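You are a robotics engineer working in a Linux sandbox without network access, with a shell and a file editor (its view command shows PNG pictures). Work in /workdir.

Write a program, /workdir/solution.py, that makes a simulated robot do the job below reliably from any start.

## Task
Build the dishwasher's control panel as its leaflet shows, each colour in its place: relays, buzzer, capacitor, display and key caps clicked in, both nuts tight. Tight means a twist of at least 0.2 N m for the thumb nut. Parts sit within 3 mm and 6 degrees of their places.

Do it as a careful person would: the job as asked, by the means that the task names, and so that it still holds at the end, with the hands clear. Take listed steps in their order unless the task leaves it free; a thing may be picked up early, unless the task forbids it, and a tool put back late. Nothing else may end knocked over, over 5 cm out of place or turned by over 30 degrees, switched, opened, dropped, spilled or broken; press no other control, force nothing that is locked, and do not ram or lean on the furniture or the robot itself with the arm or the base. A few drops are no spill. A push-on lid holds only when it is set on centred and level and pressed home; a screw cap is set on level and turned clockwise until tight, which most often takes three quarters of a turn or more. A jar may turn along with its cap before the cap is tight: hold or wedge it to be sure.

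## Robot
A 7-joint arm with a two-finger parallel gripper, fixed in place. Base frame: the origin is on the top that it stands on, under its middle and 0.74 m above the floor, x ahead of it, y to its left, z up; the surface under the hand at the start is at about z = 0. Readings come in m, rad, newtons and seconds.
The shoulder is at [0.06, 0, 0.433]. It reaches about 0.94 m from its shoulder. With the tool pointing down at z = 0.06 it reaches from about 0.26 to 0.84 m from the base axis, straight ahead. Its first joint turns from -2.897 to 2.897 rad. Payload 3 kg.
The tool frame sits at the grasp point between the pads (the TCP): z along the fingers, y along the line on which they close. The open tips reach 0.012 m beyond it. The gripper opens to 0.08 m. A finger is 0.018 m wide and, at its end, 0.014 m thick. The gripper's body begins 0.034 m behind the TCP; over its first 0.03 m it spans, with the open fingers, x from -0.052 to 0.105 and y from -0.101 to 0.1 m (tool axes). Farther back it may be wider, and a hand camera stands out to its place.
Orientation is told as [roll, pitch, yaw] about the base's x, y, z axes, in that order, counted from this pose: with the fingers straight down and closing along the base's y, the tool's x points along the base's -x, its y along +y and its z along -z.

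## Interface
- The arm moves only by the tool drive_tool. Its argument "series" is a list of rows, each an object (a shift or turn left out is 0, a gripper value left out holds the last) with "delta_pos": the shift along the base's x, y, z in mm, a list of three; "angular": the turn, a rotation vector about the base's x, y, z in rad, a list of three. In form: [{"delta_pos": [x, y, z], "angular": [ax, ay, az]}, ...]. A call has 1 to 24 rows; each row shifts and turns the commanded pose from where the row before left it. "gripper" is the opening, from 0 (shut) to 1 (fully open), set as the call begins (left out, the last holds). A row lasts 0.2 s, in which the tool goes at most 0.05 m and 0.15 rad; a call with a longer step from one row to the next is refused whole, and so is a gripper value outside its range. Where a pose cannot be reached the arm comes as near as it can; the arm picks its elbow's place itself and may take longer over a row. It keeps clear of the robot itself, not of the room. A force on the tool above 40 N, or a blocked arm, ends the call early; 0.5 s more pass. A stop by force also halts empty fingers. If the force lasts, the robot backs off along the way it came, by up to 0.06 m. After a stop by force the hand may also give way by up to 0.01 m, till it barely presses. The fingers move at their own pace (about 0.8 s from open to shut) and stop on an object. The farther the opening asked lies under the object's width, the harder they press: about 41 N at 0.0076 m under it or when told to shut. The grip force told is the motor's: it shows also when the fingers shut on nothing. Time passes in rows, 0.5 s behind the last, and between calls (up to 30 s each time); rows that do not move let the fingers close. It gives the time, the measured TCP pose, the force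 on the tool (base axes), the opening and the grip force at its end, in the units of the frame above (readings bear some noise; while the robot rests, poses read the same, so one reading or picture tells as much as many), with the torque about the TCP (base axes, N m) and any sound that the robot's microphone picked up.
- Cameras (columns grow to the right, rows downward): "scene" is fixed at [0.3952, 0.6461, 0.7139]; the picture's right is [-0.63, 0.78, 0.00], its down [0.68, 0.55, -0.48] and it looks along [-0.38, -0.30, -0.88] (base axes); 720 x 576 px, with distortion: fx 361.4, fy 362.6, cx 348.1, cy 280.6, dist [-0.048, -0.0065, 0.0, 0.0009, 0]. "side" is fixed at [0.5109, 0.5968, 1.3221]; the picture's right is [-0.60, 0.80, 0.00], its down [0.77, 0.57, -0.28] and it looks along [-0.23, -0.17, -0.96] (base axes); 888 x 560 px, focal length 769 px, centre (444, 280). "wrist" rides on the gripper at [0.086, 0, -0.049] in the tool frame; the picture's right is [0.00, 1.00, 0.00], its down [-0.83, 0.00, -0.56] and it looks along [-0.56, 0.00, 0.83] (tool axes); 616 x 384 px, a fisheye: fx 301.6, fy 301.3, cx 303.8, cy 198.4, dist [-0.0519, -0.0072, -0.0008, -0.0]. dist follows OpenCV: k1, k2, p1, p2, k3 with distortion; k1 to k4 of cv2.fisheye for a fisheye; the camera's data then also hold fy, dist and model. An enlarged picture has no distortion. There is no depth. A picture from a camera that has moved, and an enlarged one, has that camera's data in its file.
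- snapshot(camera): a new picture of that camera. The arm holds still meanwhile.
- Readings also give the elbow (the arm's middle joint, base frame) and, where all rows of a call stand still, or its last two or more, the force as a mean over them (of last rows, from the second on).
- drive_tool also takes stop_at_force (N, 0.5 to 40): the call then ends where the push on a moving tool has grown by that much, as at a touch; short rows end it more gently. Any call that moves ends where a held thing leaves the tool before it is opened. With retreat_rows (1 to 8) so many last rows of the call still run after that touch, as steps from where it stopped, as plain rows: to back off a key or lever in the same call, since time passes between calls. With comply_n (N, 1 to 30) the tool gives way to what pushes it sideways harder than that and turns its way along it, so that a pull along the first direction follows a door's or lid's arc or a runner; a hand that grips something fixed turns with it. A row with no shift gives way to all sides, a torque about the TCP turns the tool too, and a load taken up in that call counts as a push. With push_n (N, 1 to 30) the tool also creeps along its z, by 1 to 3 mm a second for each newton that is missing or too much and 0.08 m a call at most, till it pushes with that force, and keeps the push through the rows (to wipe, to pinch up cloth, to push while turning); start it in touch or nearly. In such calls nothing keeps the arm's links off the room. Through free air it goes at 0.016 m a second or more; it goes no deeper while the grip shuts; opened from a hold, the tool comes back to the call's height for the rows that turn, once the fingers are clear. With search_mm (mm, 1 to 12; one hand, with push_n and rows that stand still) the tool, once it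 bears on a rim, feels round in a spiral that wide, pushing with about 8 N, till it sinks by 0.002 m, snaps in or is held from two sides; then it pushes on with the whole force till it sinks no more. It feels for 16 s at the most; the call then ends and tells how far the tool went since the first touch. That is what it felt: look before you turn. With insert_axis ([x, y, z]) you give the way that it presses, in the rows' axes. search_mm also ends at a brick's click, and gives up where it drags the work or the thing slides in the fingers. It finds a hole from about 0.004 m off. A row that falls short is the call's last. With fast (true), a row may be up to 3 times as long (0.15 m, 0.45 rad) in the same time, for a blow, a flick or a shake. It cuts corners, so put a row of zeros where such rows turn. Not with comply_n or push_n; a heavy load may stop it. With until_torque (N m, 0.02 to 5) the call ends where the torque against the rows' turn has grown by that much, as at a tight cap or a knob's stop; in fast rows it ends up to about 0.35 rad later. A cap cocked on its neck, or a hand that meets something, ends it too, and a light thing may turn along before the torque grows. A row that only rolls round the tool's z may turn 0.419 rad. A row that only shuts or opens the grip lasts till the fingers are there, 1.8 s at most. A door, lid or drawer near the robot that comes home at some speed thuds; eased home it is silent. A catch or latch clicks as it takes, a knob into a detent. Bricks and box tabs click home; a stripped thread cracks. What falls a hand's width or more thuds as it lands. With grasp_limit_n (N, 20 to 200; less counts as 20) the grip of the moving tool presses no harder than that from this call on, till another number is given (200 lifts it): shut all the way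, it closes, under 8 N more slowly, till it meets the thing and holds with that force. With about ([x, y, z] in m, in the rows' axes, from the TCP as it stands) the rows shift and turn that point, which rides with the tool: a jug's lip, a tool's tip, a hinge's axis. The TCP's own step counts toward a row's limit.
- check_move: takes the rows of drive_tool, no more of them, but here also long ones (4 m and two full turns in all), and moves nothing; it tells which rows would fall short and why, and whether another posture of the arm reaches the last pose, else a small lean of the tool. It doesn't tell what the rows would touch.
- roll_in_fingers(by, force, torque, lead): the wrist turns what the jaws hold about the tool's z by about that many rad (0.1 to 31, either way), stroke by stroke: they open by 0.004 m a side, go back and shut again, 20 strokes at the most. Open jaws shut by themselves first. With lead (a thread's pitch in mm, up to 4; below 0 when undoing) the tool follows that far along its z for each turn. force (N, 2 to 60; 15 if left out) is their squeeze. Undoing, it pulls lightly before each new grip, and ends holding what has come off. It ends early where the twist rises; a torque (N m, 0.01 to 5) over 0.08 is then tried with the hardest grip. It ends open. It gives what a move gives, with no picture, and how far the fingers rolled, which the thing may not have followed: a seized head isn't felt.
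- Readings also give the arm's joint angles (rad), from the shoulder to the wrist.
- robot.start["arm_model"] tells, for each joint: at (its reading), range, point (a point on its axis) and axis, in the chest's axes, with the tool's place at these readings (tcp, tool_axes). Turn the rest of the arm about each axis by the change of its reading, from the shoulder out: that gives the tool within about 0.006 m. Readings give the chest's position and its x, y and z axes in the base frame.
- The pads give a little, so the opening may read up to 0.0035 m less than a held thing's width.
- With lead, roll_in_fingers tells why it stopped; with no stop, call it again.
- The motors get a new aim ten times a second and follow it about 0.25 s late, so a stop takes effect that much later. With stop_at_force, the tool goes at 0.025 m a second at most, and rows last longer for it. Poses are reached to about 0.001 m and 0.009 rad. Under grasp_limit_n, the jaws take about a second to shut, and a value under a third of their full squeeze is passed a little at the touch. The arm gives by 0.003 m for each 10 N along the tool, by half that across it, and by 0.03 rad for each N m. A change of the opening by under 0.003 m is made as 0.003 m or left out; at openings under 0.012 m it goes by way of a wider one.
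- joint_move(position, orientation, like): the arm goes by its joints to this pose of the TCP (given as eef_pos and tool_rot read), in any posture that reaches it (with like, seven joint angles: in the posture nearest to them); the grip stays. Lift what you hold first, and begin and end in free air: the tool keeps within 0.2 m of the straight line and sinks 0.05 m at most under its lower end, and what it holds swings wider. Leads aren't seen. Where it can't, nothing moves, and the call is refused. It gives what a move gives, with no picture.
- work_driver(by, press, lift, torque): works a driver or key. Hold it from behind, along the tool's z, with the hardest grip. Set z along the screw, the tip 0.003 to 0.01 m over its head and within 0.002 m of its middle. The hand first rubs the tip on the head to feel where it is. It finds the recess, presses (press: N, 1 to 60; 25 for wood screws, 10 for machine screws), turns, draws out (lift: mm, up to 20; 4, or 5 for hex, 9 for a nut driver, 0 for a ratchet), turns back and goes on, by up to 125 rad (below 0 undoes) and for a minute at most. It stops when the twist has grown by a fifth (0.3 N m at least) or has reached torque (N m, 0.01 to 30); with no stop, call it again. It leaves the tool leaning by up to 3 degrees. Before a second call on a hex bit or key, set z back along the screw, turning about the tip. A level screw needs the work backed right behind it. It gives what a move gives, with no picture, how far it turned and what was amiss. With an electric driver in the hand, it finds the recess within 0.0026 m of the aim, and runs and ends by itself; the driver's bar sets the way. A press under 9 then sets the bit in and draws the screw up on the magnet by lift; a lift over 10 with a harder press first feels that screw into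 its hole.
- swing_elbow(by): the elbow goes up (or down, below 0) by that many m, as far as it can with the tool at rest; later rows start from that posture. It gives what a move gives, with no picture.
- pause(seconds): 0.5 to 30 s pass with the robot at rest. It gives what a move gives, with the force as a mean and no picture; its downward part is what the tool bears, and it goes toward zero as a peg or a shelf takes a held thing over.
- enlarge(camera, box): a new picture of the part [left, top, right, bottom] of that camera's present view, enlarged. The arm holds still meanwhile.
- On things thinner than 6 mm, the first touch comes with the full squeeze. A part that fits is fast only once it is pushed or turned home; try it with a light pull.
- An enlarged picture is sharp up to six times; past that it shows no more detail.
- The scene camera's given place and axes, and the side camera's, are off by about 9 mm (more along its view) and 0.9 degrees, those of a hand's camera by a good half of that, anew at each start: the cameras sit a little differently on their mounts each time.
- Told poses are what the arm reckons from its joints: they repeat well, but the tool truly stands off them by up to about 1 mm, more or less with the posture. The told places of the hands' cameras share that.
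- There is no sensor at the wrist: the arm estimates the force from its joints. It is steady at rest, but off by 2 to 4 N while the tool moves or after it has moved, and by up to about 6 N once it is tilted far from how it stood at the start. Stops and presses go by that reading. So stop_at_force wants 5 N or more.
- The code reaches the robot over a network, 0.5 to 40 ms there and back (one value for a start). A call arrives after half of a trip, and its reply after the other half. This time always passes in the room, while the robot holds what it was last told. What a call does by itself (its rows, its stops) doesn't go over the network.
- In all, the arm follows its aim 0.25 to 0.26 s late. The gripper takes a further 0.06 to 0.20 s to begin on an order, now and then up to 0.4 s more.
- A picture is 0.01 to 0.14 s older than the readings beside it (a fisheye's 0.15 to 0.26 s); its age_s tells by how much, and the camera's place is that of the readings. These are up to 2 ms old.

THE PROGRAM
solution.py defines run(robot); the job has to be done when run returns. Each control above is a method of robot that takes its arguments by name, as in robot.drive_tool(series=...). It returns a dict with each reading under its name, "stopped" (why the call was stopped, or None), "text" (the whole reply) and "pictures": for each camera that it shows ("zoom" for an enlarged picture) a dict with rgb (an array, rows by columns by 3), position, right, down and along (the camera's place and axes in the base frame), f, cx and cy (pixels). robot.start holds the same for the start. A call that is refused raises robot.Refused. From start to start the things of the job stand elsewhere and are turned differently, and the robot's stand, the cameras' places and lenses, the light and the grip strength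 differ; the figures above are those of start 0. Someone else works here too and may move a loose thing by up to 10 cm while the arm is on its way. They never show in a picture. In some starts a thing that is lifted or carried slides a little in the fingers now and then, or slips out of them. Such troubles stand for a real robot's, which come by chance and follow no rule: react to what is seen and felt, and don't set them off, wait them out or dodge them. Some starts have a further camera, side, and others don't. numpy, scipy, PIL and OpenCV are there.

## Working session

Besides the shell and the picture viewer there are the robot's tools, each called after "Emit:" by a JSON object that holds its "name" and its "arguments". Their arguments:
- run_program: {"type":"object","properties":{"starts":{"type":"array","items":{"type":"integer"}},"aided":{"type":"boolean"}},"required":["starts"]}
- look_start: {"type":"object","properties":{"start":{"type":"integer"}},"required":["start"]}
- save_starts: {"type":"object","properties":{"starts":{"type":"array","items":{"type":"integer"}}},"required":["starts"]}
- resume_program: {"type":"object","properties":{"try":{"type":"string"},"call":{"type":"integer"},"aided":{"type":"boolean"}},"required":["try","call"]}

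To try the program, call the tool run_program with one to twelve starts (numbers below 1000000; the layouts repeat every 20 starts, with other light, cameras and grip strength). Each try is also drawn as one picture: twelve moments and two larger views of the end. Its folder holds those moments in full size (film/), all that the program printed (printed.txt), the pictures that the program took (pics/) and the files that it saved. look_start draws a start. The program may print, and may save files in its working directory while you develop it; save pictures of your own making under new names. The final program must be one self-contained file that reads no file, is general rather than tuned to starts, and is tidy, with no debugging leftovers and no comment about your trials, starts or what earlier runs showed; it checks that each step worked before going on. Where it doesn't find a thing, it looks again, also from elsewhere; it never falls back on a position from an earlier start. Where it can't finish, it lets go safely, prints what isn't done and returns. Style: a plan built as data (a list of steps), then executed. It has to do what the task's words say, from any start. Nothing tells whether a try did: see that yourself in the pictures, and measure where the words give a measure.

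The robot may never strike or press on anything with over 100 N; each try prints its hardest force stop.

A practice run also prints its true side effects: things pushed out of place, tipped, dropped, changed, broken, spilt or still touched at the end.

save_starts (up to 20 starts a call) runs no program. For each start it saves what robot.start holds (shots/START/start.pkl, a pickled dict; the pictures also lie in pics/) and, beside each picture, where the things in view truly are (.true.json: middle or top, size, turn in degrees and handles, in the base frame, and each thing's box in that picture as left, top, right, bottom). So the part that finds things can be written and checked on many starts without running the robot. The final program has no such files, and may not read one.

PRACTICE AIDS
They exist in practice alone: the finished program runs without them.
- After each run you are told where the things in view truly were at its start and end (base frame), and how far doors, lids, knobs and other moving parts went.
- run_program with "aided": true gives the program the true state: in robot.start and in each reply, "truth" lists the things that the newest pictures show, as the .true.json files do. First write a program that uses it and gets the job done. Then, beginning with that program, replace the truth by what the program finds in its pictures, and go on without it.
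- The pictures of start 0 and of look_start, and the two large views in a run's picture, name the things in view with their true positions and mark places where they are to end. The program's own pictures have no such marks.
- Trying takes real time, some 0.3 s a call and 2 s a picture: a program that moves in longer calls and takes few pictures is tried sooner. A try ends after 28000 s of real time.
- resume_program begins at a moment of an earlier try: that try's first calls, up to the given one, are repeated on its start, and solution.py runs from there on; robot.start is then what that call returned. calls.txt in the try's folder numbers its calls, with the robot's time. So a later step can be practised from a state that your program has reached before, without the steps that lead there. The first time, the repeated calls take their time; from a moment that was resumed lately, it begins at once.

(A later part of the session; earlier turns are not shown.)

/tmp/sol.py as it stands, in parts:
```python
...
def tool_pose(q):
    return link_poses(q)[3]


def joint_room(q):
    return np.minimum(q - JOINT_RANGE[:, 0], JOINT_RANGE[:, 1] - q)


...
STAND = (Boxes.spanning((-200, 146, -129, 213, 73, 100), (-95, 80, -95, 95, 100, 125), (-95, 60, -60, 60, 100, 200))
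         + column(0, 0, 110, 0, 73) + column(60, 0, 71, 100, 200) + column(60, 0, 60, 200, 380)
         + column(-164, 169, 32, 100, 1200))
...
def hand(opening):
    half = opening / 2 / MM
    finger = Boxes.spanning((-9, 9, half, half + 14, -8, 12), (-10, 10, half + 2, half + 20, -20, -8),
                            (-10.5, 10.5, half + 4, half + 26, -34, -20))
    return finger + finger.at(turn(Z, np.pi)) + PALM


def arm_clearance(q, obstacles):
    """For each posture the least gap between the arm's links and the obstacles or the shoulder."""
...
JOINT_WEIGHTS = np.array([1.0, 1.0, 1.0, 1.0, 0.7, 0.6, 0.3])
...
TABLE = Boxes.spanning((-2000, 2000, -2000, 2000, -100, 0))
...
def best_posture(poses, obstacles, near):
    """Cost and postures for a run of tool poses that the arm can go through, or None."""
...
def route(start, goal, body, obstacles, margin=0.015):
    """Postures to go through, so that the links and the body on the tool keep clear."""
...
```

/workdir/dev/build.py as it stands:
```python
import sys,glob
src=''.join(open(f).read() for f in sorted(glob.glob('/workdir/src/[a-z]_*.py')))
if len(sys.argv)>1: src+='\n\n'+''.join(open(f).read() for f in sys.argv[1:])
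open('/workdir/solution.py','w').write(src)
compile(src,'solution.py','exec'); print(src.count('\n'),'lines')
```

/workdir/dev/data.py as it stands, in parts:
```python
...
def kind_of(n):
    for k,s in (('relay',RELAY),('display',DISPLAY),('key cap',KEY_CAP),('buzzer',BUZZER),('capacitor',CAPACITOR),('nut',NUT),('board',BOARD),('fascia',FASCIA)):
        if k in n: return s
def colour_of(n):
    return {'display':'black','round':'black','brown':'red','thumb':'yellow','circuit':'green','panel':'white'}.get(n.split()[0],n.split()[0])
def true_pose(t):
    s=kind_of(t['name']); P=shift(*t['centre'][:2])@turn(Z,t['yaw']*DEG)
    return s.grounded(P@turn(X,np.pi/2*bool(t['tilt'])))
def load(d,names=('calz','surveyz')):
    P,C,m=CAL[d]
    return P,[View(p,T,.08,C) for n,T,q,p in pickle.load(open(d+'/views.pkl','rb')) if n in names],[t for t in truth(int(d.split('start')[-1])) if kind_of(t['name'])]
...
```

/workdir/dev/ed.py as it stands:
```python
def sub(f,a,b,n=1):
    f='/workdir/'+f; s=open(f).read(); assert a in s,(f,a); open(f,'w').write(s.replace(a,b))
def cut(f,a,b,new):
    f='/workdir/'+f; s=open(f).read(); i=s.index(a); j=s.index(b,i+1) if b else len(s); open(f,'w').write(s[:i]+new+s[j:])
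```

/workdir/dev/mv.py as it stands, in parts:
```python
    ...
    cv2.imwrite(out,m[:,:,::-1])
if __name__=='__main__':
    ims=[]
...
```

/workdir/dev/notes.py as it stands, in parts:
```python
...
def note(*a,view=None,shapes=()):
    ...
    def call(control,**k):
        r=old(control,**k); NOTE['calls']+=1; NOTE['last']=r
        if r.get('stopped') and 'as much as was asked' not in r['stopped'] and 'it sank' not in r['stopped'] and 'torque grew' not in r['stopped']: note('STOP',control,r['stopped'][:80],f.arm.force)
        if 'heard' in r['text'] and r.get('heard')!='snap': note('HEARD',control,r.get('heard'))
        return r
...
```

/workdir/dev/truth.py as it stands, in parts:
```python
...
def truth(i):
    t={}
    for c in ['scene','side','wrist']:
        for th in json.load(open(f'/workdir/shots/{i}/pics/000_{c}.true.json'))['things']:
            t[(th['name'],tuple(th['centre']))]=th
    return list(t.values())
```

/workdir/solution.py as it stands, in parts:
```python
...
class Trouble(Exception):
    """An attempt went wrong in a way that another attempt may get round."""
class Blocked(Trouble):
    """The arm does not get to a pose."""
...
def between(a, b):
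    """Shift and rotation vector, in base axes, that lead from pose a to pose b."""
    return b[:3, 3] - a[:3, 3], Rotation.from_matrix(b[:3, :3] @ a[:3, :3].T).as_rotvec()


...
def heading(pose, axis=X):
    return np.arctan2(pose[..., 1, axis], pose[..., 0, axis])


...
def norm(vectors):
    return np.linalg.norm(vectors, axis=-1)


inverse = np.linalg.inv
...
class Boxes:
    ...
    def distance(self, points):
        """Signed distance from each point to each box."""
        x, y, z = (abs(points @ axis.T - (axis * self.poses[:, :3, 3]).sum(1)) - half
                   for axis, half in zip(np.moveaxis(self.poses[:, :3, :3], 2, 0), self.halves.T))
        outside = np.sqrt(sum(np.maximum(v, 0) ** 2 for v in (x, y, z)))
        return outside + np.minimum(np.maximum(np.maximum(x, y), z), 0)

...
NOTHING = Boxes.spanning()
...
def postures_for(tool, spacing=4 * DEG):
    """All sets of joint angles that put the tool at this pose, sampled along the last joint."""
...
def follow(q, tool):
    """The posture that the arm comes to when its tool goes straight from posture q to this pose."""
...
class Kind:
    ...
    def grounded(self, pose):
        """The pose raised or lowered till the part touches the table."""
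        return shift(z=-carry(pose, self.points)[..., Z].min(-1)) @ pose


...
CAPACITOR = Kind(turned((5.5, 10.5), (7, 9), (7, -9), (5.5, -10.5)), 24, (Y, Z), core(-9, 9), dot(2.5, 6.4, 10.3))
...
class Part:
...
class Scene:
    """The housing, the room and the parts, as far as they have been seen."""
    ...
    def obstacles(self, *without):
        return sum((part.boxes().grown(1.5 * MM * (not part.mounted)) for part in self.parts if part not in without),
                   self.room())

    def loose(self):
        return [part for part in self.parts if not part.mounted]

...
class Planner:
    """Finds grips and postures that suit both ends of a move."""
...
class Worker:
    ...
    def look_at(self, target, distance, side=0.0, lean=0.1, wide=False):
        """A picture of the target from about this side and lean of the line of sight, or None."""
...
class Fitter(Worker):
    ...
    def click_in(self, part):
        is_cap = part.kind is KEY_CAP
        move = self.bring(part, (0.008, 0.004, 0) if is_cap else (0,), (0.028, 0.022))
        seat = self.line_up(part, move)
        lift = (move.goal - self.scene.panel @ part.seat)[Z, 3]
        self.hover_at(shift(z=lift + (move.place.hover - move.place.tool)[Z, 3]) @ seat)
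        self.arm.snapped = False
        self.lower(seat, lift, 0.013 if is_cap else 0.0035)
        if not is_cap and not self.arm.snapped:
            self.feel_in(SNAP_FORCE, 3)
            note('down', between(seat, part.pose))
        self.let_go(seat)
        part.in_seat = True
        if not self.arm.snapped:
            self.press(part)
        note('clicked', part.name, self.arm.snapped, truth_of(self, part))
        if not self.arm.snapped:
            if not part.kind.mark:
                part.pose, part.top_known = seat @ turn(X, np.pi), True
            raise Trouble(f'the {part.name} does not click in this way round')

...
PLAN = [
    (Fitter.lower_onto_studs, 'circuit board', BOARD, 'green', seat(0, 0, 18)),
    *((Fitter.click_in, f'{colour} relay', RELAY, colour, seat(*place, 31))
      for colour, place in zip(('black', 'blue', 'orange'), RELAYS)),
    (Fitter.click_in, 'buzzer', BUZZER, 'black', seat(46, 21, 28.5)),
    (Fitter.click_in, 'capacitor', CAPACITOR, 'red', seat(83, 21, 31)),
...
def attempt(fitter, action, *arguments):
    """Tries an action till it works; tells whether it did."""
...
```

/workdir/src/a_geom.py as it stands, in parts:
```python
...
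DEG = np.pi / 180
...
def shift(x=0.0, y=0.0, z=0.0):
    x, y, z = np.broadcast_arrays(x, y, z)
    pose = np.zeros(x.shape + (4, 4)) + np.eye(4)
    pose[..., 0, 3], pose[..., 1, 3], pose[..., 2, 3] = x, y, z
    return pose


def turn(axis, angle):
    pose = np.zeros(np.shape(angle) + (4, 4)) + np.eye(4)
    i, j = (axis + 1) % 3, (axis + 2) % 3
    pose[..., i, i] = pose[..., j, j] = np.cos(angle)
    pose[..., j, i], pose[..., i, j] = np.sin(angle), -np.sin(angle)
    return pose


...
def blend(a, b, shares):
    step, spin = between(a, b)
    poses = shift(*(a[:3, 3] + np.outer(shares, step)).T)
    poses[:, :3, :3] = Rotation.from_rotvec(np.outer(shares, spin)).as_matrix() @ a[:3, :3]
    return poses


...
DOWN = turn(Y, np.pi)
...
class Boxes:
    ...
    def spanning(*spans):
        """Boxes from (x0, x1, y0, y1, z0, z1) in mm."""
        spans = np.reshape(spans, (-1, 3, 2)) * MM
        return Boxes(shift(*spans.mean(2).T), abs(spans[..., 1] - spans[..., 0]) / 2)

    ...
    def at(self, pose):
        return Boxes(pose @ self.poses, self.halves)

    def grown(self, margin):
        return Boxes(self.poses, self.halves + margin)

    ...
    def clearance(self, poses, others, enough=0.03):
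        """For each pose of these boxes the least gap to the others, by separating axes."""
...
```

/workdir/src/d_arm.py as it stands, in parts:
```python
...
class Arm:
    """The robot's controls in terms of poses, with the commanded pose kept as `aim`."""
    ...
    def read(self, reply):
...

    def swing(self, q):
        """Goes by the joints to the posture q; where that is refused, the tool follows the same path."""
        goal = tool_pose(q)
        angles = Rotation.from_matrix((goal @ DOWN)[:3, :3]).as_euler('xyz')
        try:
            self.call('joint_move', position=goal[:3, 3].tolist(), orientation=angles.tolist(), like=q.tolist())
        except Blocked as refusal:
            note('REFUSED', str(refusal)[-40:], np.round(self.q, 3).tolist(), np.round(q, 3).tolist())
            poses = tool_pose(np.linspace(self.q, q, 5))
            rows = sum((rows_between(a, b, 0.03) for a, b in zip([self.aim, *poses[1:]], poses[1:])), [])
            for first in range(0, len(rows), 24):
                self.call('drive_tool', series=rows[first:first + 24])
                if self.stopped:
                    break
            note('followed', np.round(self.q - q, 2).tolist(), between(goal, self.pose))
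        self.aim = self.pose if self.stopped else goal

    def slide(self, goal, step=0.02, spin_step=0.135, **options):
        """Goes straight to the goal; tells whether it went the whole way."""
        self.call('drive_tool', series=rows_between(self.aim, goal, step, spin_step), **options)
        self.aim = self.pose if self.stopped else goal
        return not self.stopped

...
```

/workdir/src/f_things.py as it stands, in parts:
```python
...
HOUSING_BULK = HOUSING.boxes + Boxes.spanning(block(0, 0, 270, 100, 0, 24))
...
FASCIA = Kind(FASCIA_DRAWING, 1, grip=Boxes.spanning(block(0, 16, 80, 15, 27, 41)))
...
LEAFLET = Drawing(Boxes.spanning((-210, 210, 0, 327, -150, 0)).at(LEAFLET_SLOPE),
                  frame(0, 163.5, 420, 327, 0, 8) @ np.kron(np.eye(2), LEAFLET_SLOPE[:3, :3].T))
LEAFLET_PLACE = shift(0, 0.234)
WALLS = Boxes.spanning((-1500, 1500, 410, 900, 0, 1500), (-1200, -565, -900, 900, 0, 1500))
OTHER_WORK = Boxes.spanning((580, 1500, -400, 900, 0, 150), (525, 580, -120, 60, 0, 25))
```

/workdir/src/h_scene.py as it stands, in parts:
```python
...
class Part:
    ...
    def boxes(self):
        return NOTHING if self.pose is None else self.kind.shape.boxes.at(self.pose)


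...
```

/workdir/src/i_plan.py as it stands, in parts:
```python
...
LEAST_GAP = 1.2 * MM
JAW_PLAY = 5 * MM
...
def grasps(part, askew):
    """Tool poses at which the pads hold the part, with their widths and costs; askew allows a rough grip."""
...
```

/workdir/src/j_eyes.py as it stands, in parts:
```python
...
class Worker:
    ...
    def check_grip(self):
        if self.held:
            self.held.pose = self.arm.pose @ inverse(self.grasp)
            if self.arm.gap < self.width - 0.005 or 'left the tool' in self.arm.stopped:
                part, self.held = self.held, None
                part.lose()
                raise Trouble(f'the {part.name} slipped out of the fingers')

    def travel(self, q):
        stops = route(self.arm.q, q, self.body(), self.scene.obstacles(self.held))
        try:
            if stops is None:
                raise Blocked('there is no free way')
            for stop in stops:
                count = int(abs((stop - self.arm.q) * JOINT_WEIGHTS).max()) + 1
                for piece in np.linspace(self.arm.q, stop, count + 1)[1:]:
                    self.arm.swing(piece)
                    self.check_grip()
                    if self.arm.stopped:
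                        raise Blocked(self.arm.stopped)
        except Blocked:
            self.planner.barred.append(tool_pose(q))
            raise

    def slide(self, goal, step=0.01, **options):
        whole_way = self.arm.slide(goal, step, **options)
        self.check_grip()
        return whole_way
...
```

View /workdir/pics/m1.png

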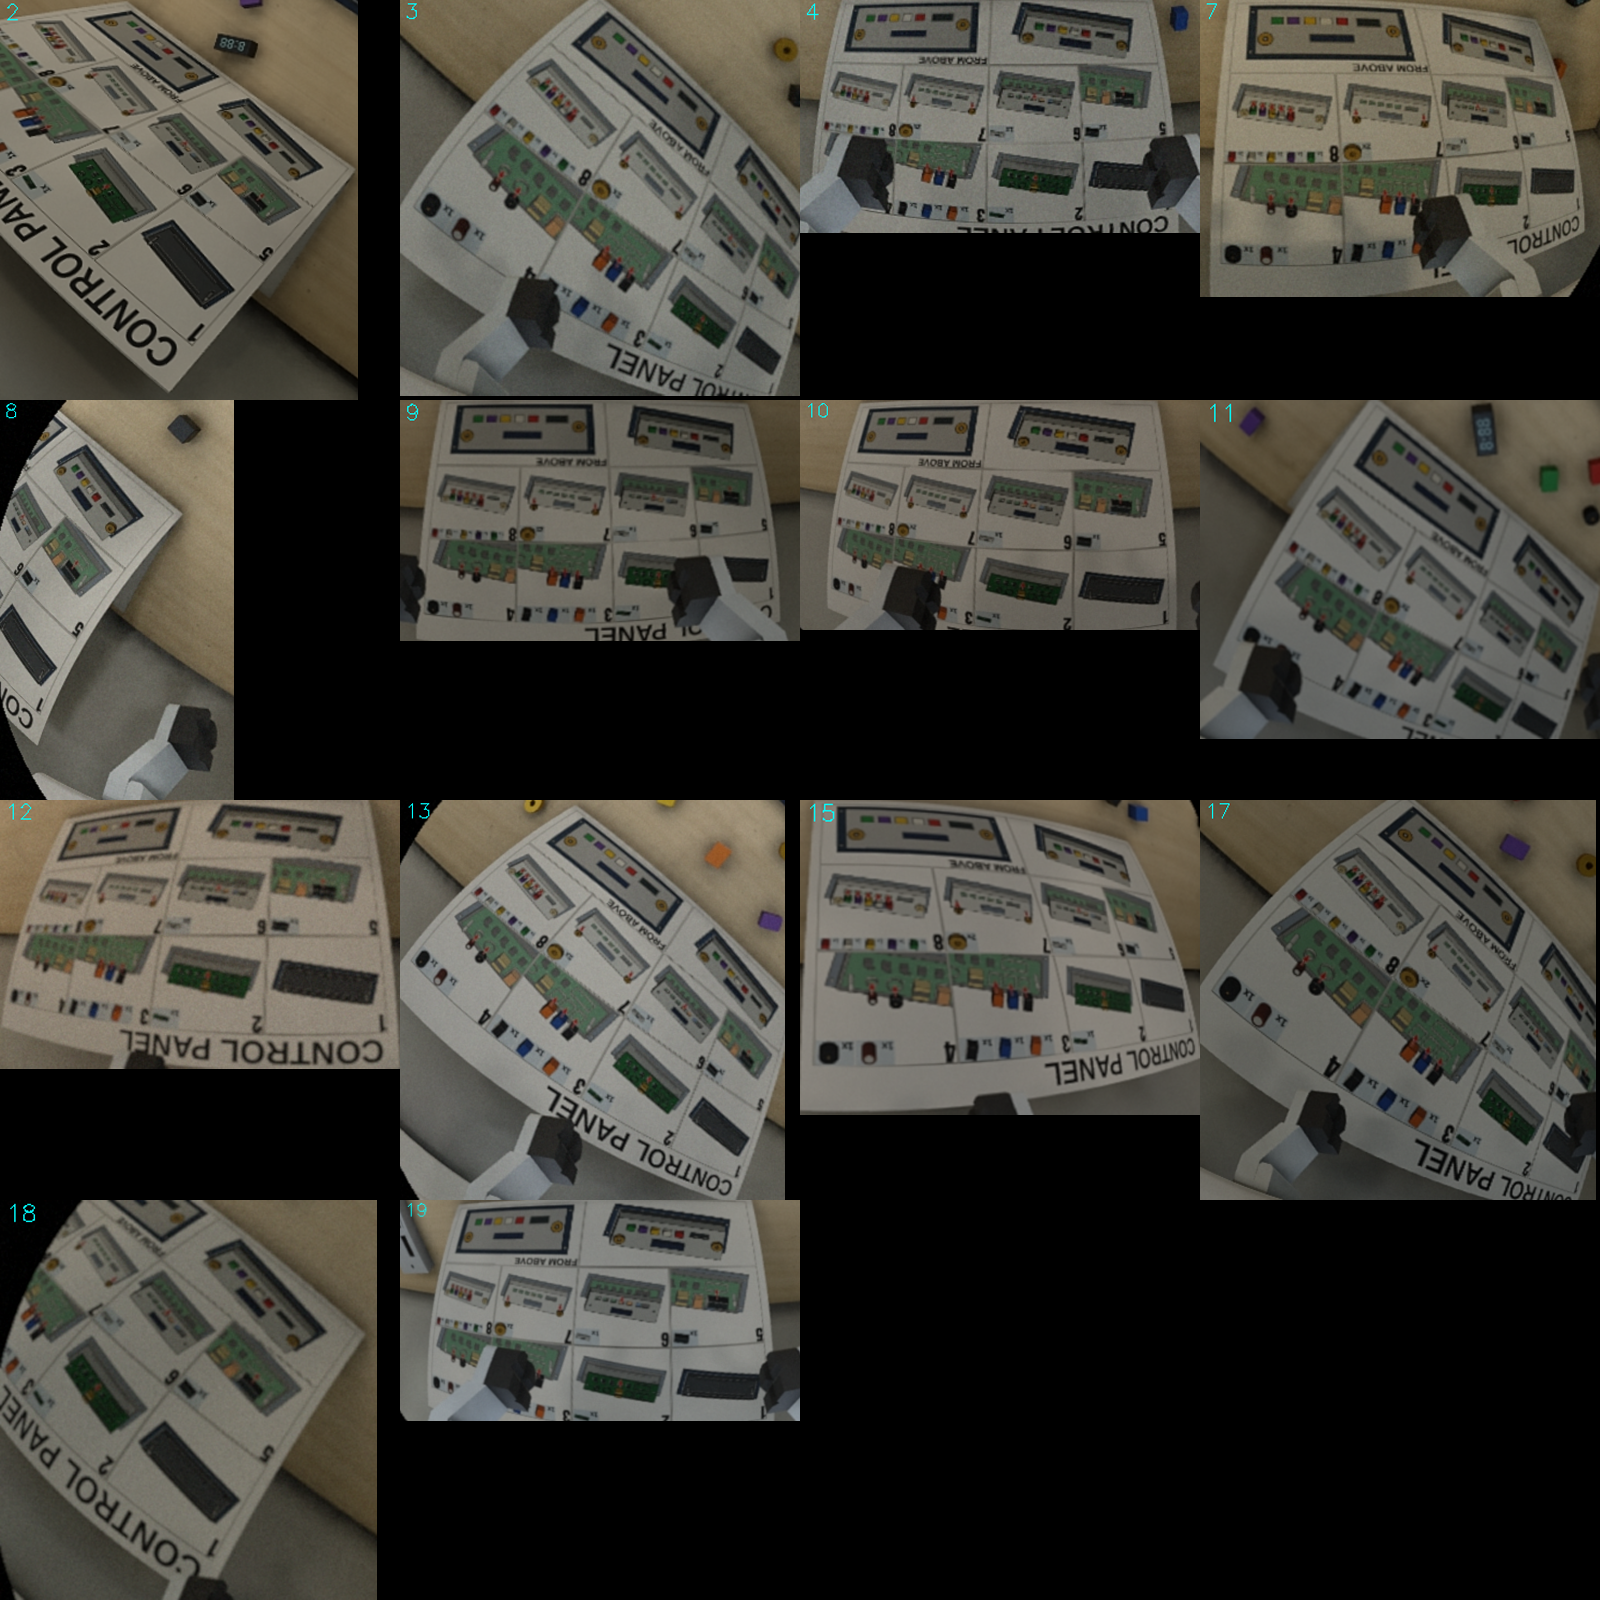

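```bash
cd /workdir && cat dev/t12.py; head -c 1500 runs/022_start19/calls.txt; echo; grep -n "joint_move" runs/022_start19/calls.txt | sed -n 40,43p | cut -c1-400
```

```text
exec(open('/workdir/solution.py').read()+open('/workdir/dev/data.py').read())
import re
for f in sorted(glob.glob('/workdir/runs/0[12]*/log.txt')):
    for l in open(f):
        if 'REFUSED' in l:
            a,b=[np.array(eval(x)) for x in re.findall(r'\[[^\]]*\]',l)]
            q=np.linspace(a,b,30); T=tool_pose(q)
            print(f[14:25],l.split()[0],'z',T[[0,-1],2,3],'minz %.3f'%T[:,2,3].min(),'dist %.2f'%norm(T[0,:3,3]-T[-1,:3,3]),'hand/stand %.3f'%hand(.02).clearance(T,STAND,.2).min(),'hand/table %.3f'%hand(.02).clearance(T,TABLE,.2).min(),'arm %.3f'%arm_clearance(q,STAND+TABLE).min(),'room %.2f'%joint_room(b).min(),'down %.2f'%T[-1,2,2], b)
1 2.2 s joint_move
2 3.3 s pause
3 3.3 s snapshot
4 6.2 s joint_move
5 7.2 s pause
6 7.3 s enlarge
7 9.4 s joint_move
8 10.5 s pause
9 10.5 s enlarge
10 12.3 s joint_move
11 14.4 s joint_move
12 16.4 s joint_move
13 18.3 s joint_move
14 19.3 s pause
15 19.4 s enlarge
16 21.6 s joint_move
17 23.7 s joint_move
18 25.9 s joint_move
19 28.0 s joint_move
20 29.0 s pause
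21 29.1 s enlarge
22 31.1 s joint_move
23 32.1 s pause
24 32.1 s enlarge
25 34.0 s joint_move
26 35.8 s joint_move
27 36.8 s pause
28 36.9 s enlarge
29 56.6 s drive_tool
30 58.8 s joint_move
31 61.1 s joint_move
32 61.1 s check_move
33 62.1 s pause
34 62.2 s enlarge
35 63.8 s drive_tool
36 64.5 s drive_tool
37 67.5 s drive_tool
38 68.5 s drive_tool
39 70.6 s drive_tool
40 72.9 s joint_move
41 75.2 s joint_move
42 76.3 s joint_move
43 76.3 s check_move
44 77.3 s pause
45 77.4 s enlarge
46 78.5 s drive_tool
47 79.9 s drive_tool
48 80.6 s drive_tool
49 86.0 s drive_tool
50 87.4 s drive_tool
51 89.9 s drive_tool
52 90.9 s pause
53 91.0 s enlarge
54 92.2 s drive_tool
55 95.9 s joint_move
56 96.8 s joint_move
57 96.9 s check_move
58 97.9 s pause
59 98.0 s enlarge
60 99.9 s drive_tool
61 100.6 s drive_tool
62 103.6 s drive_tool
63 104.7 s drive_tool
64 106.9 s drive_tool
65 108.8 s joint_move
66 110.3 s joint_move
67 110.3 s check_move
68 111.3 s pause
69 111.4 s enlarge
70 112.5 s drive_tool
71 116.4 s drive_tool
72 124.6 s drive_tool
73 126.1 s drive_tool
74 127.6 s drive_tool
75 127.7 s snapshot
76 129.1 s drive_tool
7
157:157 259.2 s joint_move
158:158 261.6 s joint_move
166:166 275.0 s joint_move
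167:167 275.9 s joint_move
```

```bash
cd /workdir && cat > dev/x20.py <<'E'
def run(robot):
    arm=Arm(robot); rng=np.random.default_rng(1); log=[]
    P=shift(.142,.35)@turn(Z,-np.pi/2)
    room=STAND+(HOUSING_BULK.grown(.03)+WALLS+OTHER_WORK).at(P)+LEAFLET.boxes.grown(.02).at(P@LEAFLET_PLACE)+TABLE.at(shift(z=.035))
    body=hand(.03)+Boxes.spanning((-15,15,-15,15,-10,25))
    arm.slide(shift(z=.08)@arm.pose)
    t0=time.time()
    while len(log)<260 and time.time()-t0<420:
        q=arm.q+rng.normal(size=7)*np.array([.25,.2,.2,.2,.7,.5,1.4])*rng.choice([.4,1])
        if joint_room(q).min()<.03 or abs(q[2])>.6: continue
        T=tool_pose(q)
        if T[2,2]>-.45 or T[2,3]>.25: continue
        path=np.linspace(arm.q,q,25)
        if body.clearance(tool_pose(path),room).min()<.01 or arm_clearance(path,room).min()<.01: continue
        a=arm.q.copy()
        angles = Rotation.from_matrix((T @ DOWN)[:3, :3]).as_euler('xyz')
        try:
            r=arm.call('joint_move', position=T[:3, 3].tolist(), orientation=angles.tolist(), like=q.tolist()); ok=1; why=arm.stopped
        except Blocked as e: ok=0; why=str(e)
        log.append((a,q,ok,arm.q.copy(),arm.gap,why,r['time_s'] if ok else 0))
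    pickle.dump(log,open('jm.pkl','wb'))
    print(len(log),sum(l[2] for l in log),arm.gap,{l[5][-70:] for l in log})
E
python3 dev/build.py dev/notes.py dev/x20.py
```

```text
1901 lines
```

Emit:
{"name": "resume_program", "arguments": {"try": "022_start19", "call": 64}}

```text
start 19: the program ran to its end; ended at 379 s after 155 calls; force stops 0; side effects: none; picture: runs/023_start19/film.png
truly, at the start (base frame, m): circuit board middle [0.146, 0.817, 0.012], turned -179.0 degrees; panel fascia middle [0.37, -0.05, 0.021], turned -175.0 degrees; black relay middle [0.059, 0.551, 0.011], turned -61.0 degrees; blue relay middle [0.28, 0.589, 0.011], turned 58.0 degrees; orange relay middle [0.116, 0.577, 0.011], turned 120.0 degrees; display module middle [0.304, 0.451, 0.012], turned 90.0 degrees; round buzzer middle [0.245, 0.382, 0.008], turned 121.0 degrees; brown capacitor middle [0.25, 0.479, 0.007], turned 110.0 degrees; red key cap middle [0.236, 0.072, 0.008], turned -48.0 degrees; white key cap middle [0.241, 0.284, 0.008], turned -41.0 degrees; yellow key cap middle [0.302, 0.376, 0.008], turned 114.0 degrees; purple key cap middle [0.329, 0.129, 0.008], turned -137.0 degrees; green key cap middle [0.328, 0.322, 0.008], turned 4.0 degrees; thumb nut middle [0.329, 0.202, 0.008], turned -153.0 degrees; thumb nut middle [0.258, 0.2, 0.008], turned 66.0 degrees; panel leaflet middle [0.472, 0.35, 0.133], turned -90.0 degrees
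truly, at the end (base frame, m): circuit board middle [0.142, 0.35, 0.03], turned -90.0 degrees; panel fascia middle [0.37, -0.05, 0.021], turned -175.0 degrees; black relay middle [0.134, 0.563, 0.01], turned 140.0 degrees; blue relay middle [0.28, 0.589, 0.011], turned 58.0 degrees; orange relay middle [0.114, 0.579, 0.011], turned 125.0 degrees; display module middle [0.304, 0.451, 0.012], turned 90.0 degrees; round buzzer middle [0.245, 0.382, 0.008], turned 121.0 degrees; brown capacitor middle [0.25, 0.479, 0.007], turned 110.0 degrees; red key cap middle [0.236, 0.072, 0.008], turned -48.0 degrees; white key cap middle [0.241, 0.284, 0.008], turned -41.0 degrees; yellow key cap middle [0.302, 0.376, 0.008], turned 114.0 degrees; purple key cap middle [0.329, 0.129, 0.008], turned -137.0 degrees; green key cap middle [0.328, 0.322, 0.008], turned 4.0 degrees; thumb nut middle [0.329, 0.202, 0.008], turned -153.0 degrees; thumb nut middle [0.258, 0.2, 0.008], turned 66.0 degrees
154 154 0.0 {'', 'e held thing left the tool; the commanded pose is now the measured one'}
```

```bash
cd /workdir && python3 -c "
import pickle,numpy as np
L=pickle.load(open('runs/023_start19/jm.pkl','rb'))
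print([ (i,round(l[4],4)) for i,l in enumerate(L) if l[5] or i<3])
print(sum(l[4]>.01 for l in L))
print(max(abs(l[3]-l[1]).max() for l in L[20:]))
"; tail -5 runs/023_start19/calls.txt
```

```text
[(0, 0.0274), (1, 0.0274), (2, 0.0274), (44, 0.0)]
44
0.29876110137326517
215 370.5 s joint_move
216 371.7 s joint_move
217 372.8 s joint_move
218 376.8 s joint_move
219 378.9 s joint_move
```

```bash
cd /workdir && cat > dev/x21.py <<'E'
PAIRS=[([1.431, 0.6, -0.042, 2.323, -1.429, 0.042, -1.292],[1.304, 0.472, -0.238, 2.498, -2.608, -0.212, -0.481]),
([0.469, 0.745, 0.058, 2.454, -1.765, -0.297, -0.148],[1.153, 0.413, -0.018, 2.483, -0.692, 0.258, -1.357]),
([1.613, 0.585, -0.105, 2.288, -1.412, -0.01, -0.688],[1.605, 0.457, -0.336, 2.421, -2.661, -0.32, -0.729]),
([0.66, 0.382, 0.171, 2.686, 1.599, -0.106, -1.04],[1.191, 0.355, 0.301, 2.632, 2.591, -0.198, 0.445]),
([0.438, 0.524, 0.003, 2.639, -1.934, 0.356, -3.084],[0.546, 0.477, -0.248, 2.82, -2.668, 1.061, 0.198])]
def run(robot):
    arm=Arm(robot)
    P=shift(.142,.35)@turn(Z,-np.pi/2)
    room=STAND+(HOUSING_BULK.grown(.005)+WALLS+OTHER_WORK).at(P)+LEAFLET.boxes.grown(.01).at(P@LEAFLET_PLACE)+FASCIA.shape.boxes.at(shift(.37,-.05)@turn(Z,-175*DEG))
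    body=hand(.03)+Boxes.spanning((-12,12,-15,15,-5,18))
    def jm(q,like=True):
        T=tool_pose(np.array(q)); angles = Rotation.from_matrix((T @ DOWN)[:3, :3]).as_euler('xyz')
        try:
            arm.call('joint_move', position=T[:3, 3].tolist(), orientation=angles.tolist(), **({'like':list(map(float,q))} if like else {})); return 'ok%.2f'%abs(arm.q-q).max()
        except Blocked as e: return 'NO'
    def go(q):
        stops=route(arm.q,np.array(q),body,room); out=''
        for s in stops or []:
            n=int(abs((s-arm.q)*JOINT_WEIGHTS).max()/.4)+1
            for p in np.linspace(arm.q,s,n+1)[1:]: out+=jm(p)[0]
        return out
    arm.slide(shift(z=.08)@arm.pose)
    for a,b in PAIRS:
        a,b=np.array(a),np.array(b)
        print('go',go(a),'gap',round(arm.gap,3),'off %.2f'%abs(arm.q-a).max(), 'z',tool_pose(a)[2,3].round(3),tool_pose(b)[2,3].round(3))
        r=jm(b); print(' direct',r)
        if r!='NO': continue
        for s in (.9,.75,.5,.25):
            r=jm(a+(b-a)*s); print('  share',s,r)
            if r!='NO':
                print('   then goal',jm(b)); break
        if abs(arm.q-b).max()<.1: print('   back',jm(a))
E
python3 dev/build.py dev/notes.py dev/x21.py
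```

```text
1911 lines
```

Emit:
{"name": "resume_program", "arguments": {"try": "022_start19", "call": 64}}

```text
start 19: the program ran to its end; ended at 165 s after 52 calls; force stops 0; side effects: black relay is still touched; picture: runs/024_start19/film.png
truly, at the start (base frame, m): circuit board middle [0.146, 0.817, 0.012], turned -179.0 degrees; panel fascia middle [0.37, -0.05, 0.021], turned -175.0 degrees; black relay middle [0.059, 0.551, 0.011], turned -61.0 degrees; blue relay middle [0.28, 0.589, 0.011], turned 58.0 degrees; orange relay middle [0.116, 0.577, 0.011], turned 120.0 degrees; display module middle [0.304, 0.451, 0.012], turned 90.0 degrees; round buzzer middle [0.245, 0.382, 0.008], turned 121.0 degrees; brown capacitor middle [0.25, 0.479, 0.007], turned 110.0 degrees; red key cap middle [0.236, 0.072, 0.008], turned -48.0 degrees; white key cap middle [0.241, 0.284, 0.008], turned -41.0 degrees; yellow key cap middle [0.302, 0.376, 0.008], turned 114.0 degrees; purple key cap middle [0.329, 0.129, 0.008], turned -137.0 degrees; green key cap middle [0.328, 0.322, 0.008], turned 4.0 degrees; thumb nut middle [0.329, 0.202, 0.008], turned -153.0 degrees; thumb nut middle [0.258, 0.2, 0.008], turned 66.0 degrees; panel leaflet middle [0.472, 0.35, 0.133], turned -90.0 degrees
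truly, at the end (base frame, m): circuit board middle [0.142, 0.35, 0.03], turned -90.0 degrees; panel fascia middle [0.37, -0.05, 0.021], turned -175.0 degrees; black relay middle [0.421, 0.01, 0.097], turned -14.0 degrees; blue relay middle [0.28, 0.589, 0.011], turned 58.0 degrees; orange relay middle [0.116, 0.577, 0.011], turned 120.0 degrees; display module middle [0.304, 0.451, 0.012], turned 90.0 degrees; round buzzer middle [0.245, 0.382, 0.008], turned 121.0 degrees; brown capacitor middle [0.25, 0.479, 0.007], turned 110.0 degrees; red key cap middle [0.236, 0.072, 0.008], turned -48.0 degrees; white key cap middle [0.241, 0.284, 0.008], turned -41.0 degrees; yellow key cap middle [0.302, 0.376, 0.008], turned 114.0 degrees; purple key cap middle [0.329, 0.129, 0.008], turned -137.0 degrees; green key cap middle [0.328, 0.322, 0.008], turned 4.0 degrees; thumb nut middle [0.329, 0.202, 0.008], turned -153.0 degrees; thumb nut middle [0.258, 0.2, 0.008], turned 66.0 degrees; panel leaflet middle [0.472, 0.35, 0.133], turned -90.0 degrees
go ooo gap 0.027 off 0.02 z 0.086 0.111
 direct NO
  share 0.9 NO
  share 0.75 ok0.01
   then goal ok0.25
go ooo gap 0.027 off 0.03 z 0.057 0.127
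 direct NO
  share 0.9 NO
  share 0.75 NO
  share 0.5 NO
  share 0.25 ok0.03
   then goal ok0.04
   back NO
go oo gap 0.027 off 0.01 z 0.104 0.134
 direct NO
  share 0.9 NO
  share 0.75 NO
  share 0.5 ok0.01
   then goal ok0.08
   back NO
go oooooooo gap 0.027 off 0.00 z 0.118 0.132
 direct NO
  share 0.9 NO
  share 0.75 ok0.04
   then goal ok0.11
go ooooooooo gap 0.027 off 0.01 z 0.055 0.103
 direct NO
  share 0.9 NO
  share 0.75 ok0.01
   then goal ok0.01
   back NO
```

```bash
cd /workdir && cat runs/024_start19/printed.txt
```

```text
go ooo gap 0.027 off 0.02 z 0.086 0.111
 direct NO
  share 0.9 NO
  share 0.75 ok0.01
   then goal ok0.25
go ooo gap 0.027 off 0.03 z 0.057 0.127
 direct NO
  share 0.9 NO
  share 0.75 NO
  share 0.5 NO
  share 0.25 ok0.03
   then goal ok0.04
   back NO
go oo gap 0.027 off 0.01 z 0.104 0.134
 direct NO
  share 0.9 NO
  share 0.75 NO
  share 0.5 ok0.01
   then goal ok0.08
   back NO
go oooooooo gap 0.027 off 0.00 z 0.118 0.132
 direct NO
  share 0.9 NO
  share 0.75 ok0.04
   then goal ok0.11
go ooooooooo gap 0.027 off 0.01 z 0.055 0.103
 direct NO
  share 0.9 NO
  share 0.75 ok0.01
   then goal ok0.01
   back NO
```

```bash
cd /workdir
PYTHONPATH=dev python3 - <<'E'
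from ed import *
cut('src/d_arm.py','    def swing(self, q):','    def slide(self','''    def swing(self, q):
        """Goes by the joints to the posture q, or as far toward it as is granted; tells whether it got there."""
        for share in (1, 0.5, 0.25, 0.12):
            posture = self.q + share * (q - self.q)
            goal = tool_pose(posture)
            angles = Rotation.from_matrix((goal @ DOWN)[:3, :3]).as_euler('xyz')
            try:
                self.call('joint_move', position=goal[:3, 3].tolist(), orientation=angles.tolist(), like=posture.tolist())
            except Blocked:
                note('REFUSED', share, np.round(self.q, 3).tolist(), np.round(q, 3).tolist())
                continue
            self.aim = self.pose if self.stopped else goal
            return share == 1
        raise Blocked('the arm finds no way')

''')
cut('src/j_eyes.py','    def travel(self, q):','    def slide(self','''    def travel(self, q):
        stops = route(self.arm.q, q, self.body(), self.scene.obstacles(self.held))
        try:
            if stops is None:
                raise Blocked('there is no free way')
            for stop in stops:
                for _ in range(20):
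                    pieces = int(abs((stop - self.arm.q) * JOINT_WEIGHTS).max()) + 1
                    there = self.arm.swing(self.arm.q + (stop - self.arm.q) / pieces) and pieces == 1
                    self.check_grip()
                    if there or self.arm.stopped:
                        break
                if self.arm.stopped or norm(between(self.arm.pose, tool_pose(stop))[0]) > 0.005:
                    raise Blocked('the arm was held up on its way')
        except Blocked:
            self.planner.barred.append(tool_pose(q))
            raise

''')
E
cat > dev/lay.py <<'E'
HH={0:(.242,.4,-90),2:(.242,.25,-90),4:(.242,.35,-90),5:(.242,.25,-90),6:(.242,.35,-90),9:(.242,.3,-90),10:(.242,-.3,-90),7:(.242,-.2,-90),12:(.242,-.2,-90),15:(.242,.09,-90),16:(.242,.4,-90),19:(.142,.35,-90),17:(.101,-.242,-135),14:(.243,-.1,-135)}
for k in (1,3,8,11,13,18): HH[k]=(.171,-.171,-135)
def layout(i):
    T=truth(i); L=[t for t in T if 'leaflet' in t['name']]
    P=shift(*HH[i][:2])@turn(Z,HH[i][2]*DEG)
    if L: P=shift(*L[0]['centre'][:2])@turn(Z,L[0]['yaw']*DEG)@shift(y=-.33)
    out=[]
    for t in T:
        if kind_of(t['name']):
            pose=true_pose(t)
            if 'capac' in t['name']: pose=CAPACITOR.grounded(shift(*pose[:3,3])@turn(Z,np.pi/2)@shift(*-pose[:3,3])@pose)
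            out.append((kind_of(t['name']),colour_of(t['name']),pose))
    return P,out
E
python3 dev/build.py; cat > dev/t13.py <<'E'
exec(open('/workdir/solution.py').read()+open('/workdir/dev/data.py').read()+open('/workdir/dev/lay.py').read())
plate=Boxes.spanning((-200,146,-129,213,-100,100)); A=[]
for i in range(20):
    P,L=layout(i)
    d=sorted((round(plate.distance(p[None,:3,3])[0,0]*1000),c+str(k.spins)) for k,c,p in L if k.small)
    big=[(round(plate.distance(k.grip.at(p).poses[:,:3,3])[0,0]*1000)) for k,c,p in L if not k.small]
    print(i,np.round(P[:2,3],3).tolist(),round(heading(P)/DEG),len(L),d[:3],big)
    A+=[(k.small,*(inverse(P)@p)[:2,3]) for k,c,p in L]
A=np.array(A)
im=np.full((700,1400,3),255,np.uint8)
for s,x,y in A: cv2.circle(im,(int(700+x*1000),int(400-y*1000)),4,(0,0,255) if s else (0,160,0),-1)
cv2.rectangle(im,(550,340),(850,460),(0,0,0)); cv2.line(im,(490,166),(910,166),(0,0,0))
cv2.imwrite('pics/m1.png',im[::2,::2])
E
python3 dev/t13.py
```

```text
1839 lines
0 [0.242, 0.4] -90 15 [(192, 'black1'), (234, 'red2'), (246, 'white2')] [383, 81]
1 [0.171, -0.171] -135 15 [(181, 'black2'), (226, 'black1'), (230, 'red2')] [228, 210]
2 [0.242, 0.25] -90 15 [(146, 'black2'), (200, 'white2'), (201, 'red2')] [431, 88]
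3 [0.171, -0.171] -135 14 [(180, 'red2'), (182, 'yellow24'), (192, 'black1')] [119, 219]
4 [0.242, 0.35] -90 15 [(176, 'yellow24'), (220, 'yellow24'), (230, 'red24')] [413, 64]
5 [0.242, 0.25] -90 15 [(16, 'red24'), (202, 'yellow24'), (211, 'black1')] [304, 85]
6 [0.242, 0.35] -90 15 [(204, 'yellow2'), (222, 'black1'), (239, 'red2')] [478, 116]
7 [0.218, -0.199] -90 14 [(215, 'black24'), (243, 'blue2'), (248, 'black1')] [58, 393]
8 [0.171, -0.171] -135 15 [(159, 'black1'), (182, 'white2'), (191, 'black24')] [135, 217]
9 [0.242, 0.3] -90 15 [(130, 'orange2'), (146, 'yellow24'), (217, 'black1')] [416, 63]
10 [0.242, -0.3] -90 15 [(26, 'orange2'), (87, 'black24'), (194, 'yellow2')] [97, 505]
11 [0.167, -0.168] -134 15 [(166, 'red2'), (194, 'yellow24'), (215, 'green2')] [120, 180]
12 [0.242, -0.2] -90 15 [(61, 'black2'), (190, 'yellow24'), (193, 'red24')] [127, 382]
13 [0.171, -0.171] -135 15 [(128, 'blue2'), (148, 'yellow24'), (219, 'orange2')] [270, 192]
14 [0.243, -0.1] -135 15 [(139, 'yellow24'), (140, 'yellow2'), (169, 'green2')] [166, 166]
15 [0.24, 0.085] -90 14 [(145, 'red2'), (192, 'yellow2'), (201, 'yellow24')] [148, 94]
16 [0.242, 0.4] -90 15 [(59, 'yellow2'), (189, 'black1'), (229, 'green2')] [559, 74]
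17 [0.1, -0.242] -135 15 [(54, 'yellow2'), (164, 'black24'), (187, 'black1')] [116, 260]
18 [0.171, -0.171] -135 15 [(153, 'orange2'), (193, 'yellow24'), (204, 'black2')] [113, 179]
19 [0.142, 0.35] -90 15 [(90, 'red2'), (112, 'yellow24'), (119, 'white2')] [587, 225]
```

View /workdir/pics/m1.png

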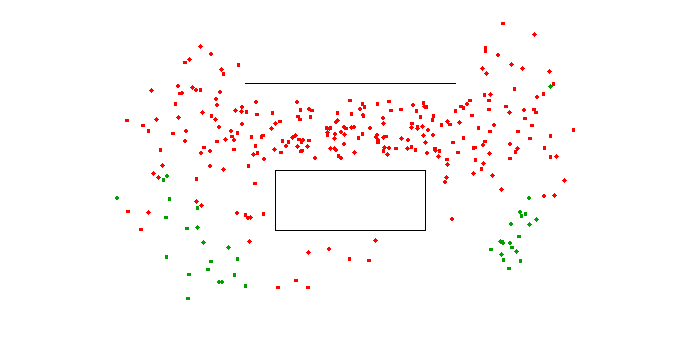

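```bash
cd /workdir && cat > dev/dry.py <<'E'
exec(open('/workdir/solution.py').read()+open('/workdir/dev/data.py').read()+open('/workdir/dev/lay.py').read())
import time,os,traceback
NOTE={'t0':0}; LOG=[]; SLIP=float(os.environ.get('SLIP',0))
def note(*a,**k):
    if a[0]=='TROUBLE': LOG.append('!'+a[1])
def truth_of(*a): return ''
_lose=Part.lose
def lose(s): s.saved=s.pose; _lose(s)
Part.lose=lose
class DryArm:
    def __init__(s,q): s.q=q; s.pose=s.aim=tool_pose(q); s.gap=.08; s.stopped=''; s.snapped=False; s.force=0; s.want=0; s.n=0
    def swing(s,q): s.q=q; s.pose=s.aim=tool_pose(q); s.n+=1; return True
    def slide(s,goal,*a,**k):
        q=follow(s.q,goal); s.n+=1
        if q is None:
            LOG.append('UNREACH'); Q=postures_for(goal); q=Q[np.argmin(norm(Q-s.q))] if len(Q) else s.q
        s.q=q; s.pose=s.aim=goal; return True
    def can_slide(s,*g): return follow(s.q,g[-1]) is not None
    def jaws(s,o): s.gap=o or s.want; s.n+=1
    def call(s,*a,**k): s.n+=1
def scatter(f,part,pose,rng,reach=.1,tumble=True):
    for _ in range(200):
        a=rng.uniform(0,7); r=rng.uniform(0,reach)
        rest=part.kind.rests[rng.integers(len(part.kind.rests)) if tumble and rng.random()<.5 else 0]
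        p=shift(pose[0,3]+r*np.cos(a),pose[1,3]+r*np.sin(a))@turn(Z,rng.uniform(0,7) if part.kind.small else heading(pose)+rng.normal()*.2)@rest
        if part.kind.shape.boxes.clearance(p[None],f.scene.obstacles(part)+HOUSING_BULK.at(f.scene.panel)+(Boxes.spanning((-200,156,-139,223,0,100)) if part.kind.small else NOTHING))[0]>.002: return p
    return pose
class Dry(Fitter):
    def __init__(s,parts,P,rng):
        s.arm=DryArm(np.array([np.arctan2(P[1,3],P[0,3]-.06),0,0,2.1,0,.8,.0])); s.scene=Scene(parts); s.planner=Planner(s.scene,s.arm); s.rng=rng
        s.held=s.grasp=s.width=s.lie=s.way_out=None; s.scene.panel=P; s.scene.leaflet=P@LEAFLET_PLACE
        s.lens=shift(.086,0,-.049); s.lens[:3,:3]=np.array([[0,1,0],[-.83,0,-.56],[-.56,0,.83]]).T; u,_,v=np.linalg.svd(s.lens[:3,:3]); s.lens[:3,:3]=u@v
    def picture(s,wide=False): s.arm.n+=2; return 1
    def refit(s,p): return True
    def examine(s,p): pass
    def see_grasp(s,v): pass
    def find_small(s,*a,**k): return []
    def inspect(s,p,play): return p.pose
    def search(s,place,d,side=0):
        if not s.look_at(place,d,side,.3): LOG.append('NOLOOK')
        for p in s.scene.loose():
            if p.pose is None: p.pose=p.saved
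    def twist(s,start,angle,*a):
        s.arm.slide(start@turn(Z,angle/2)); s.arm.slide(start@turn(Z,angle)); s.arm.slide(start@turn(Z,angle/2)); s.arm.slide(start); return True
    def take(s,p,m):
        s.arm.want=m.width-.001; old=p.pose; r=super().take(p,m)
        if r and s.rng.random()<SLIP:
            s.held=None; p.lose(); p.saved=scatter(s,p,old,s.rng); LOG.append('slip'); raise Trouble('')
        return r
    def feel_in(s,*a): s.arm.snapped=True
    def press(s,p):
        s.arm.want=0; super().press(p); s.arm.snapped=p.top_known or s.rng.random()<.5
    def rake(s,p,*a): LOG.append('R'); s.arm.want=0; super().rake(p,*a)
    def shift_part(s,p,m): LOG.append('s' if p is s.now else 'o'); super().shift_part(p,m)
def trial(i,j=None,seed=0):
    rng=np.random.default_rng(seed+100*i); P,L=layout(i); LOG.clear(); t0=time.time()
    if j is not None:
        P2,L2=layout(j); L=[l for l in L if not l[0].small]+[(k,c,P@inverse(P2)@p) for k,c,p in L2 if k.small]
    parts=[Part(*s[1:]) for s in PLAN]; f=Dry(parts,P,rng)
    for p in sorted(parts,key=lambda p:p.kind.small):
        m=[l for l in L if l[0] is p.kind and l[1]==p.colour]
        if m: L=[l for l in L if l is not m[0]]
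        pose=m[0][2] if m else P@shift(.3,.1)@p.kind.rests[0]
        for r in (.1,.2,.3,.4):
            if p.kind.small and p.kind.shape.boxes.clearance(pose[None],f.scene.obstacles(p)+Boxes.spanning((-200,150,-133,217,0,100)))[0]<.001 or not m and r==.1: pose=scatter(f,p,pose,rng,r,False)
        p.pose=pose
    out=[]
    for (action,*_),p in zip(PLAN,parts):
        f.now=p; LOG.clear(); t1=time.time(); p.mounted=attempt(f,action,p)
        l=''.join(x if len(x)==1 else '['+x.replace('the '+p.name,'').strip()[:40]+']' for x in LOG if x not in('!',) and 'this way round' not in x)
        if l.strip('s') or len(l)>3 or time.time()-t1>20: out.append(p.name.replace(' key cap','C')+':'+l[:150]+('(%.0fs)'%(time.time()-t1) if time.time()-t1>20 else ''))
        if not p.mounted:
            out.append('FAIL %s'%(p.pose[:3,3]*1000).round() if p.pose is not None else 'FAIL'); pickle.dump((f.scene,f.arm.q,parts.index(p)),open(f'/tmp/fail_{i}_{j}.pkl','wb')); break
    print(i,j,' '.join(out),f.arm.n,'%.0fs'%(time.time()-t0),flush=True)
if __name__=='__main__':
    for a in sys.argv[1:]:
        try: trial(*map(int,a.split(',')))
        except Exception: print(a,traceback.format_exc()[-700:])
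E
export OMP_NUM_THREADS=1 OPENBLAS_NUM_THREADS=1; (python3 dev/dry.py 0 1 2 3 4 5 6 7 8 9 > /tmp/d1.txt 2>&1 &  python3 dev/dry.py 10 11 12 13 14 15 16 17 18 19 > /tmp/d2.txt 2>&1; wait); cat /tmp/d1.txt /tmp/d2.txt
```

```text
0 None fascia:R yellowC:ssss 621 20s
1 None redC:ss[!there is no free way][!there is no free way]ss whiteC:ssss 664 24s
2 None redC:s[UNREACH]ss[UNREACH] greenC:ssss 632 18s
3 None whiteC:ssss yellowC:ssss 655 24s
4 None fascia:oR right nut:[UNREACH][UNREACH] purpleC:s[UNREACH]ss[UNREACH] greenC:s[UNREACH]ss[UNREACH] 631 23s
5 None circuit board:[UNREACH] fascia:R redC:s[UNREACH] 509 13s
6 None purpleC:s[UNREACH]ss[UNREACH] greenC:ss[UNREACH] 568 21s
7 None yellowC:ssss greenC:ssss 646 20s
8 None capacitor:s[UNREACH]s redC:ss[!there is no free way][!there is no free way][!there is no free way][!there is no free way][!there is no free way]ss whiteC:ssss purpleC:ssss 702 30s
9 None fascia:oR yellowC:sss[UNREACH] 692 19s
10 None left nut:[UNREACH] redC:sss[UNREACH] purpleC:ssss 612 17s
11 None orange relay:ssssssss[! could not be brought to its seat]ssssssss[! could not be brought to its seat]ssssssss[! could not be brought to its seat]ssssssss[! could n(104s) FAIL [547. -62.  10.] 895 105s
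12 None purpleC:ssss 583 18s
13 None  522 17s
14 None yellowC:ssss purpleC:s[UNREACH]ssss greenC:ssss 786 30s
15 None fascia:[!there is no free way] 503 19s
16 None capacitor:[!there is no way to take][!there is no way to take][!there is no way to take][!there is no way to take][!there is no way to take][!there is no way to(38s) FAIL [535. 679.   7.] 85 40s
17 None redC:ssss purpleC:ssss 667 22s
18 None right nut:[UNREACH] yellowC:ssss 615 22s
19 None fascia:[!there is no free way] yellowC:ssss purpleC:s[UNREACH]ss greenC:ssss 725 22s
```

```bash
cd /workdir && PYTHONPATH=dev python3 - <<'E'
from ed import *
sub('dev/dry.py',"if p.kind.small and p.kind.shape.boxes.clearance(","if j is not None and p.kind.small and p.kind.shape.boxes.clearance(")
sub('dev/dry.py',"LOG.append('UNREACH');","LOG.append('UN:%s %s'%(sys._getframe(2).f_code.co_name,np.argmin(joint_room(s.q))+1));")
E
cat > dev/t14.py <<'E'
__name__='x'; exec(open('/workdir/dev/dry.py').read())
import types
sc,q,k=pickle.load(open(sys.argv[1],'rb')) if 0 else (None,)*3
E
cat > /tmp/a.py <<'E'
src=open('/workdir/dev/dry.py').read().replace("if __name__=='__main__':","if 0:"); exec(src)
sc,q,k=pickle.load(open('/tmp/fail_11_None.pkl','rb')); p=sc.parts[k]; print(sc.panel[:3,3],heading(sc.panel)/DEG)
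seat=sc.panel@p.seat; print(seat[:3,3]); p.pose=seat
obs=sc.obstacles(p)+TABLE
tools,widths,costs=grasps(p,False)
for w in np.unique(widths):
    T=tools[widths==w]; body=hand(w+JAW_PLAY)
    g=body.clearance(T,obs); gs=body.clearance(T,STAND); print(w,len(T),(g>LEAST_GAP).sum(),g.max())
    for t in T[g>LEAST_GAP][:400:8]:
        hov=shift(z=.022)@t
        print(round(heading(inverse(sc.panel)@t)/DEG),round(np.degrees(np.arctan2(t[Z,X],-t[Z,Z]))),round(t[2,3]*1000), round(body.clearance(blend(hov,t,np.arange(6)/6),obs).min()*1000,1), len(postures_for(t)), best_posture([hov,t],obs,q) is not None, arm_clearance(postures_for(t),STAND).max().round(3) if len(postures_for(t)) else 0)
sc,q,k=pickle.load(open('/tmp/fail_16_None.pkl','rb')); p=sc.parts[k]; print(p.pose, [(o.name,(o.pose[:2,3]*1000).round()) for o in sc.loose() if norm(o.pose[:2,3]-p.pose[:2,3])<.15])
tools,widths,costs=grasps(p,True); obs=sc.obstacles(p)+TABLE
g=hand(.02).clearance(tools,obs); print((g>LEAST_GAP).sum(), sum(len(postures_for(t))>0 for t in tools[g>LEAST_GAP][::5]),sum(best_posture([shift(z=.018)@t,t],obs,q) is not None for t in tools[g>LEAST_GAP][::5]))
E
python3 /tmp/a.py
```

```text
[ 0.17 -0.17  0.  ] -134.0
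[ 0.21 -0.16  0.03]
0.02 989 0 -0.006235058883749589
0.020000000000000004 989 0 -0.0035000000000000005
0.028 895 0 -0.007596925317469375
0.028000000000000004 894 0 0.0008804653251744468
[[ 0.1  -0.    0.99  0.53]
 [ 0.99  0.   -0.1   0.68]
 [ 0.    1.    0.    0.01]
 [ 0.    0.    0.    1.  ]] [('capacitor', array([535., 679.]))]
113 0 0
```

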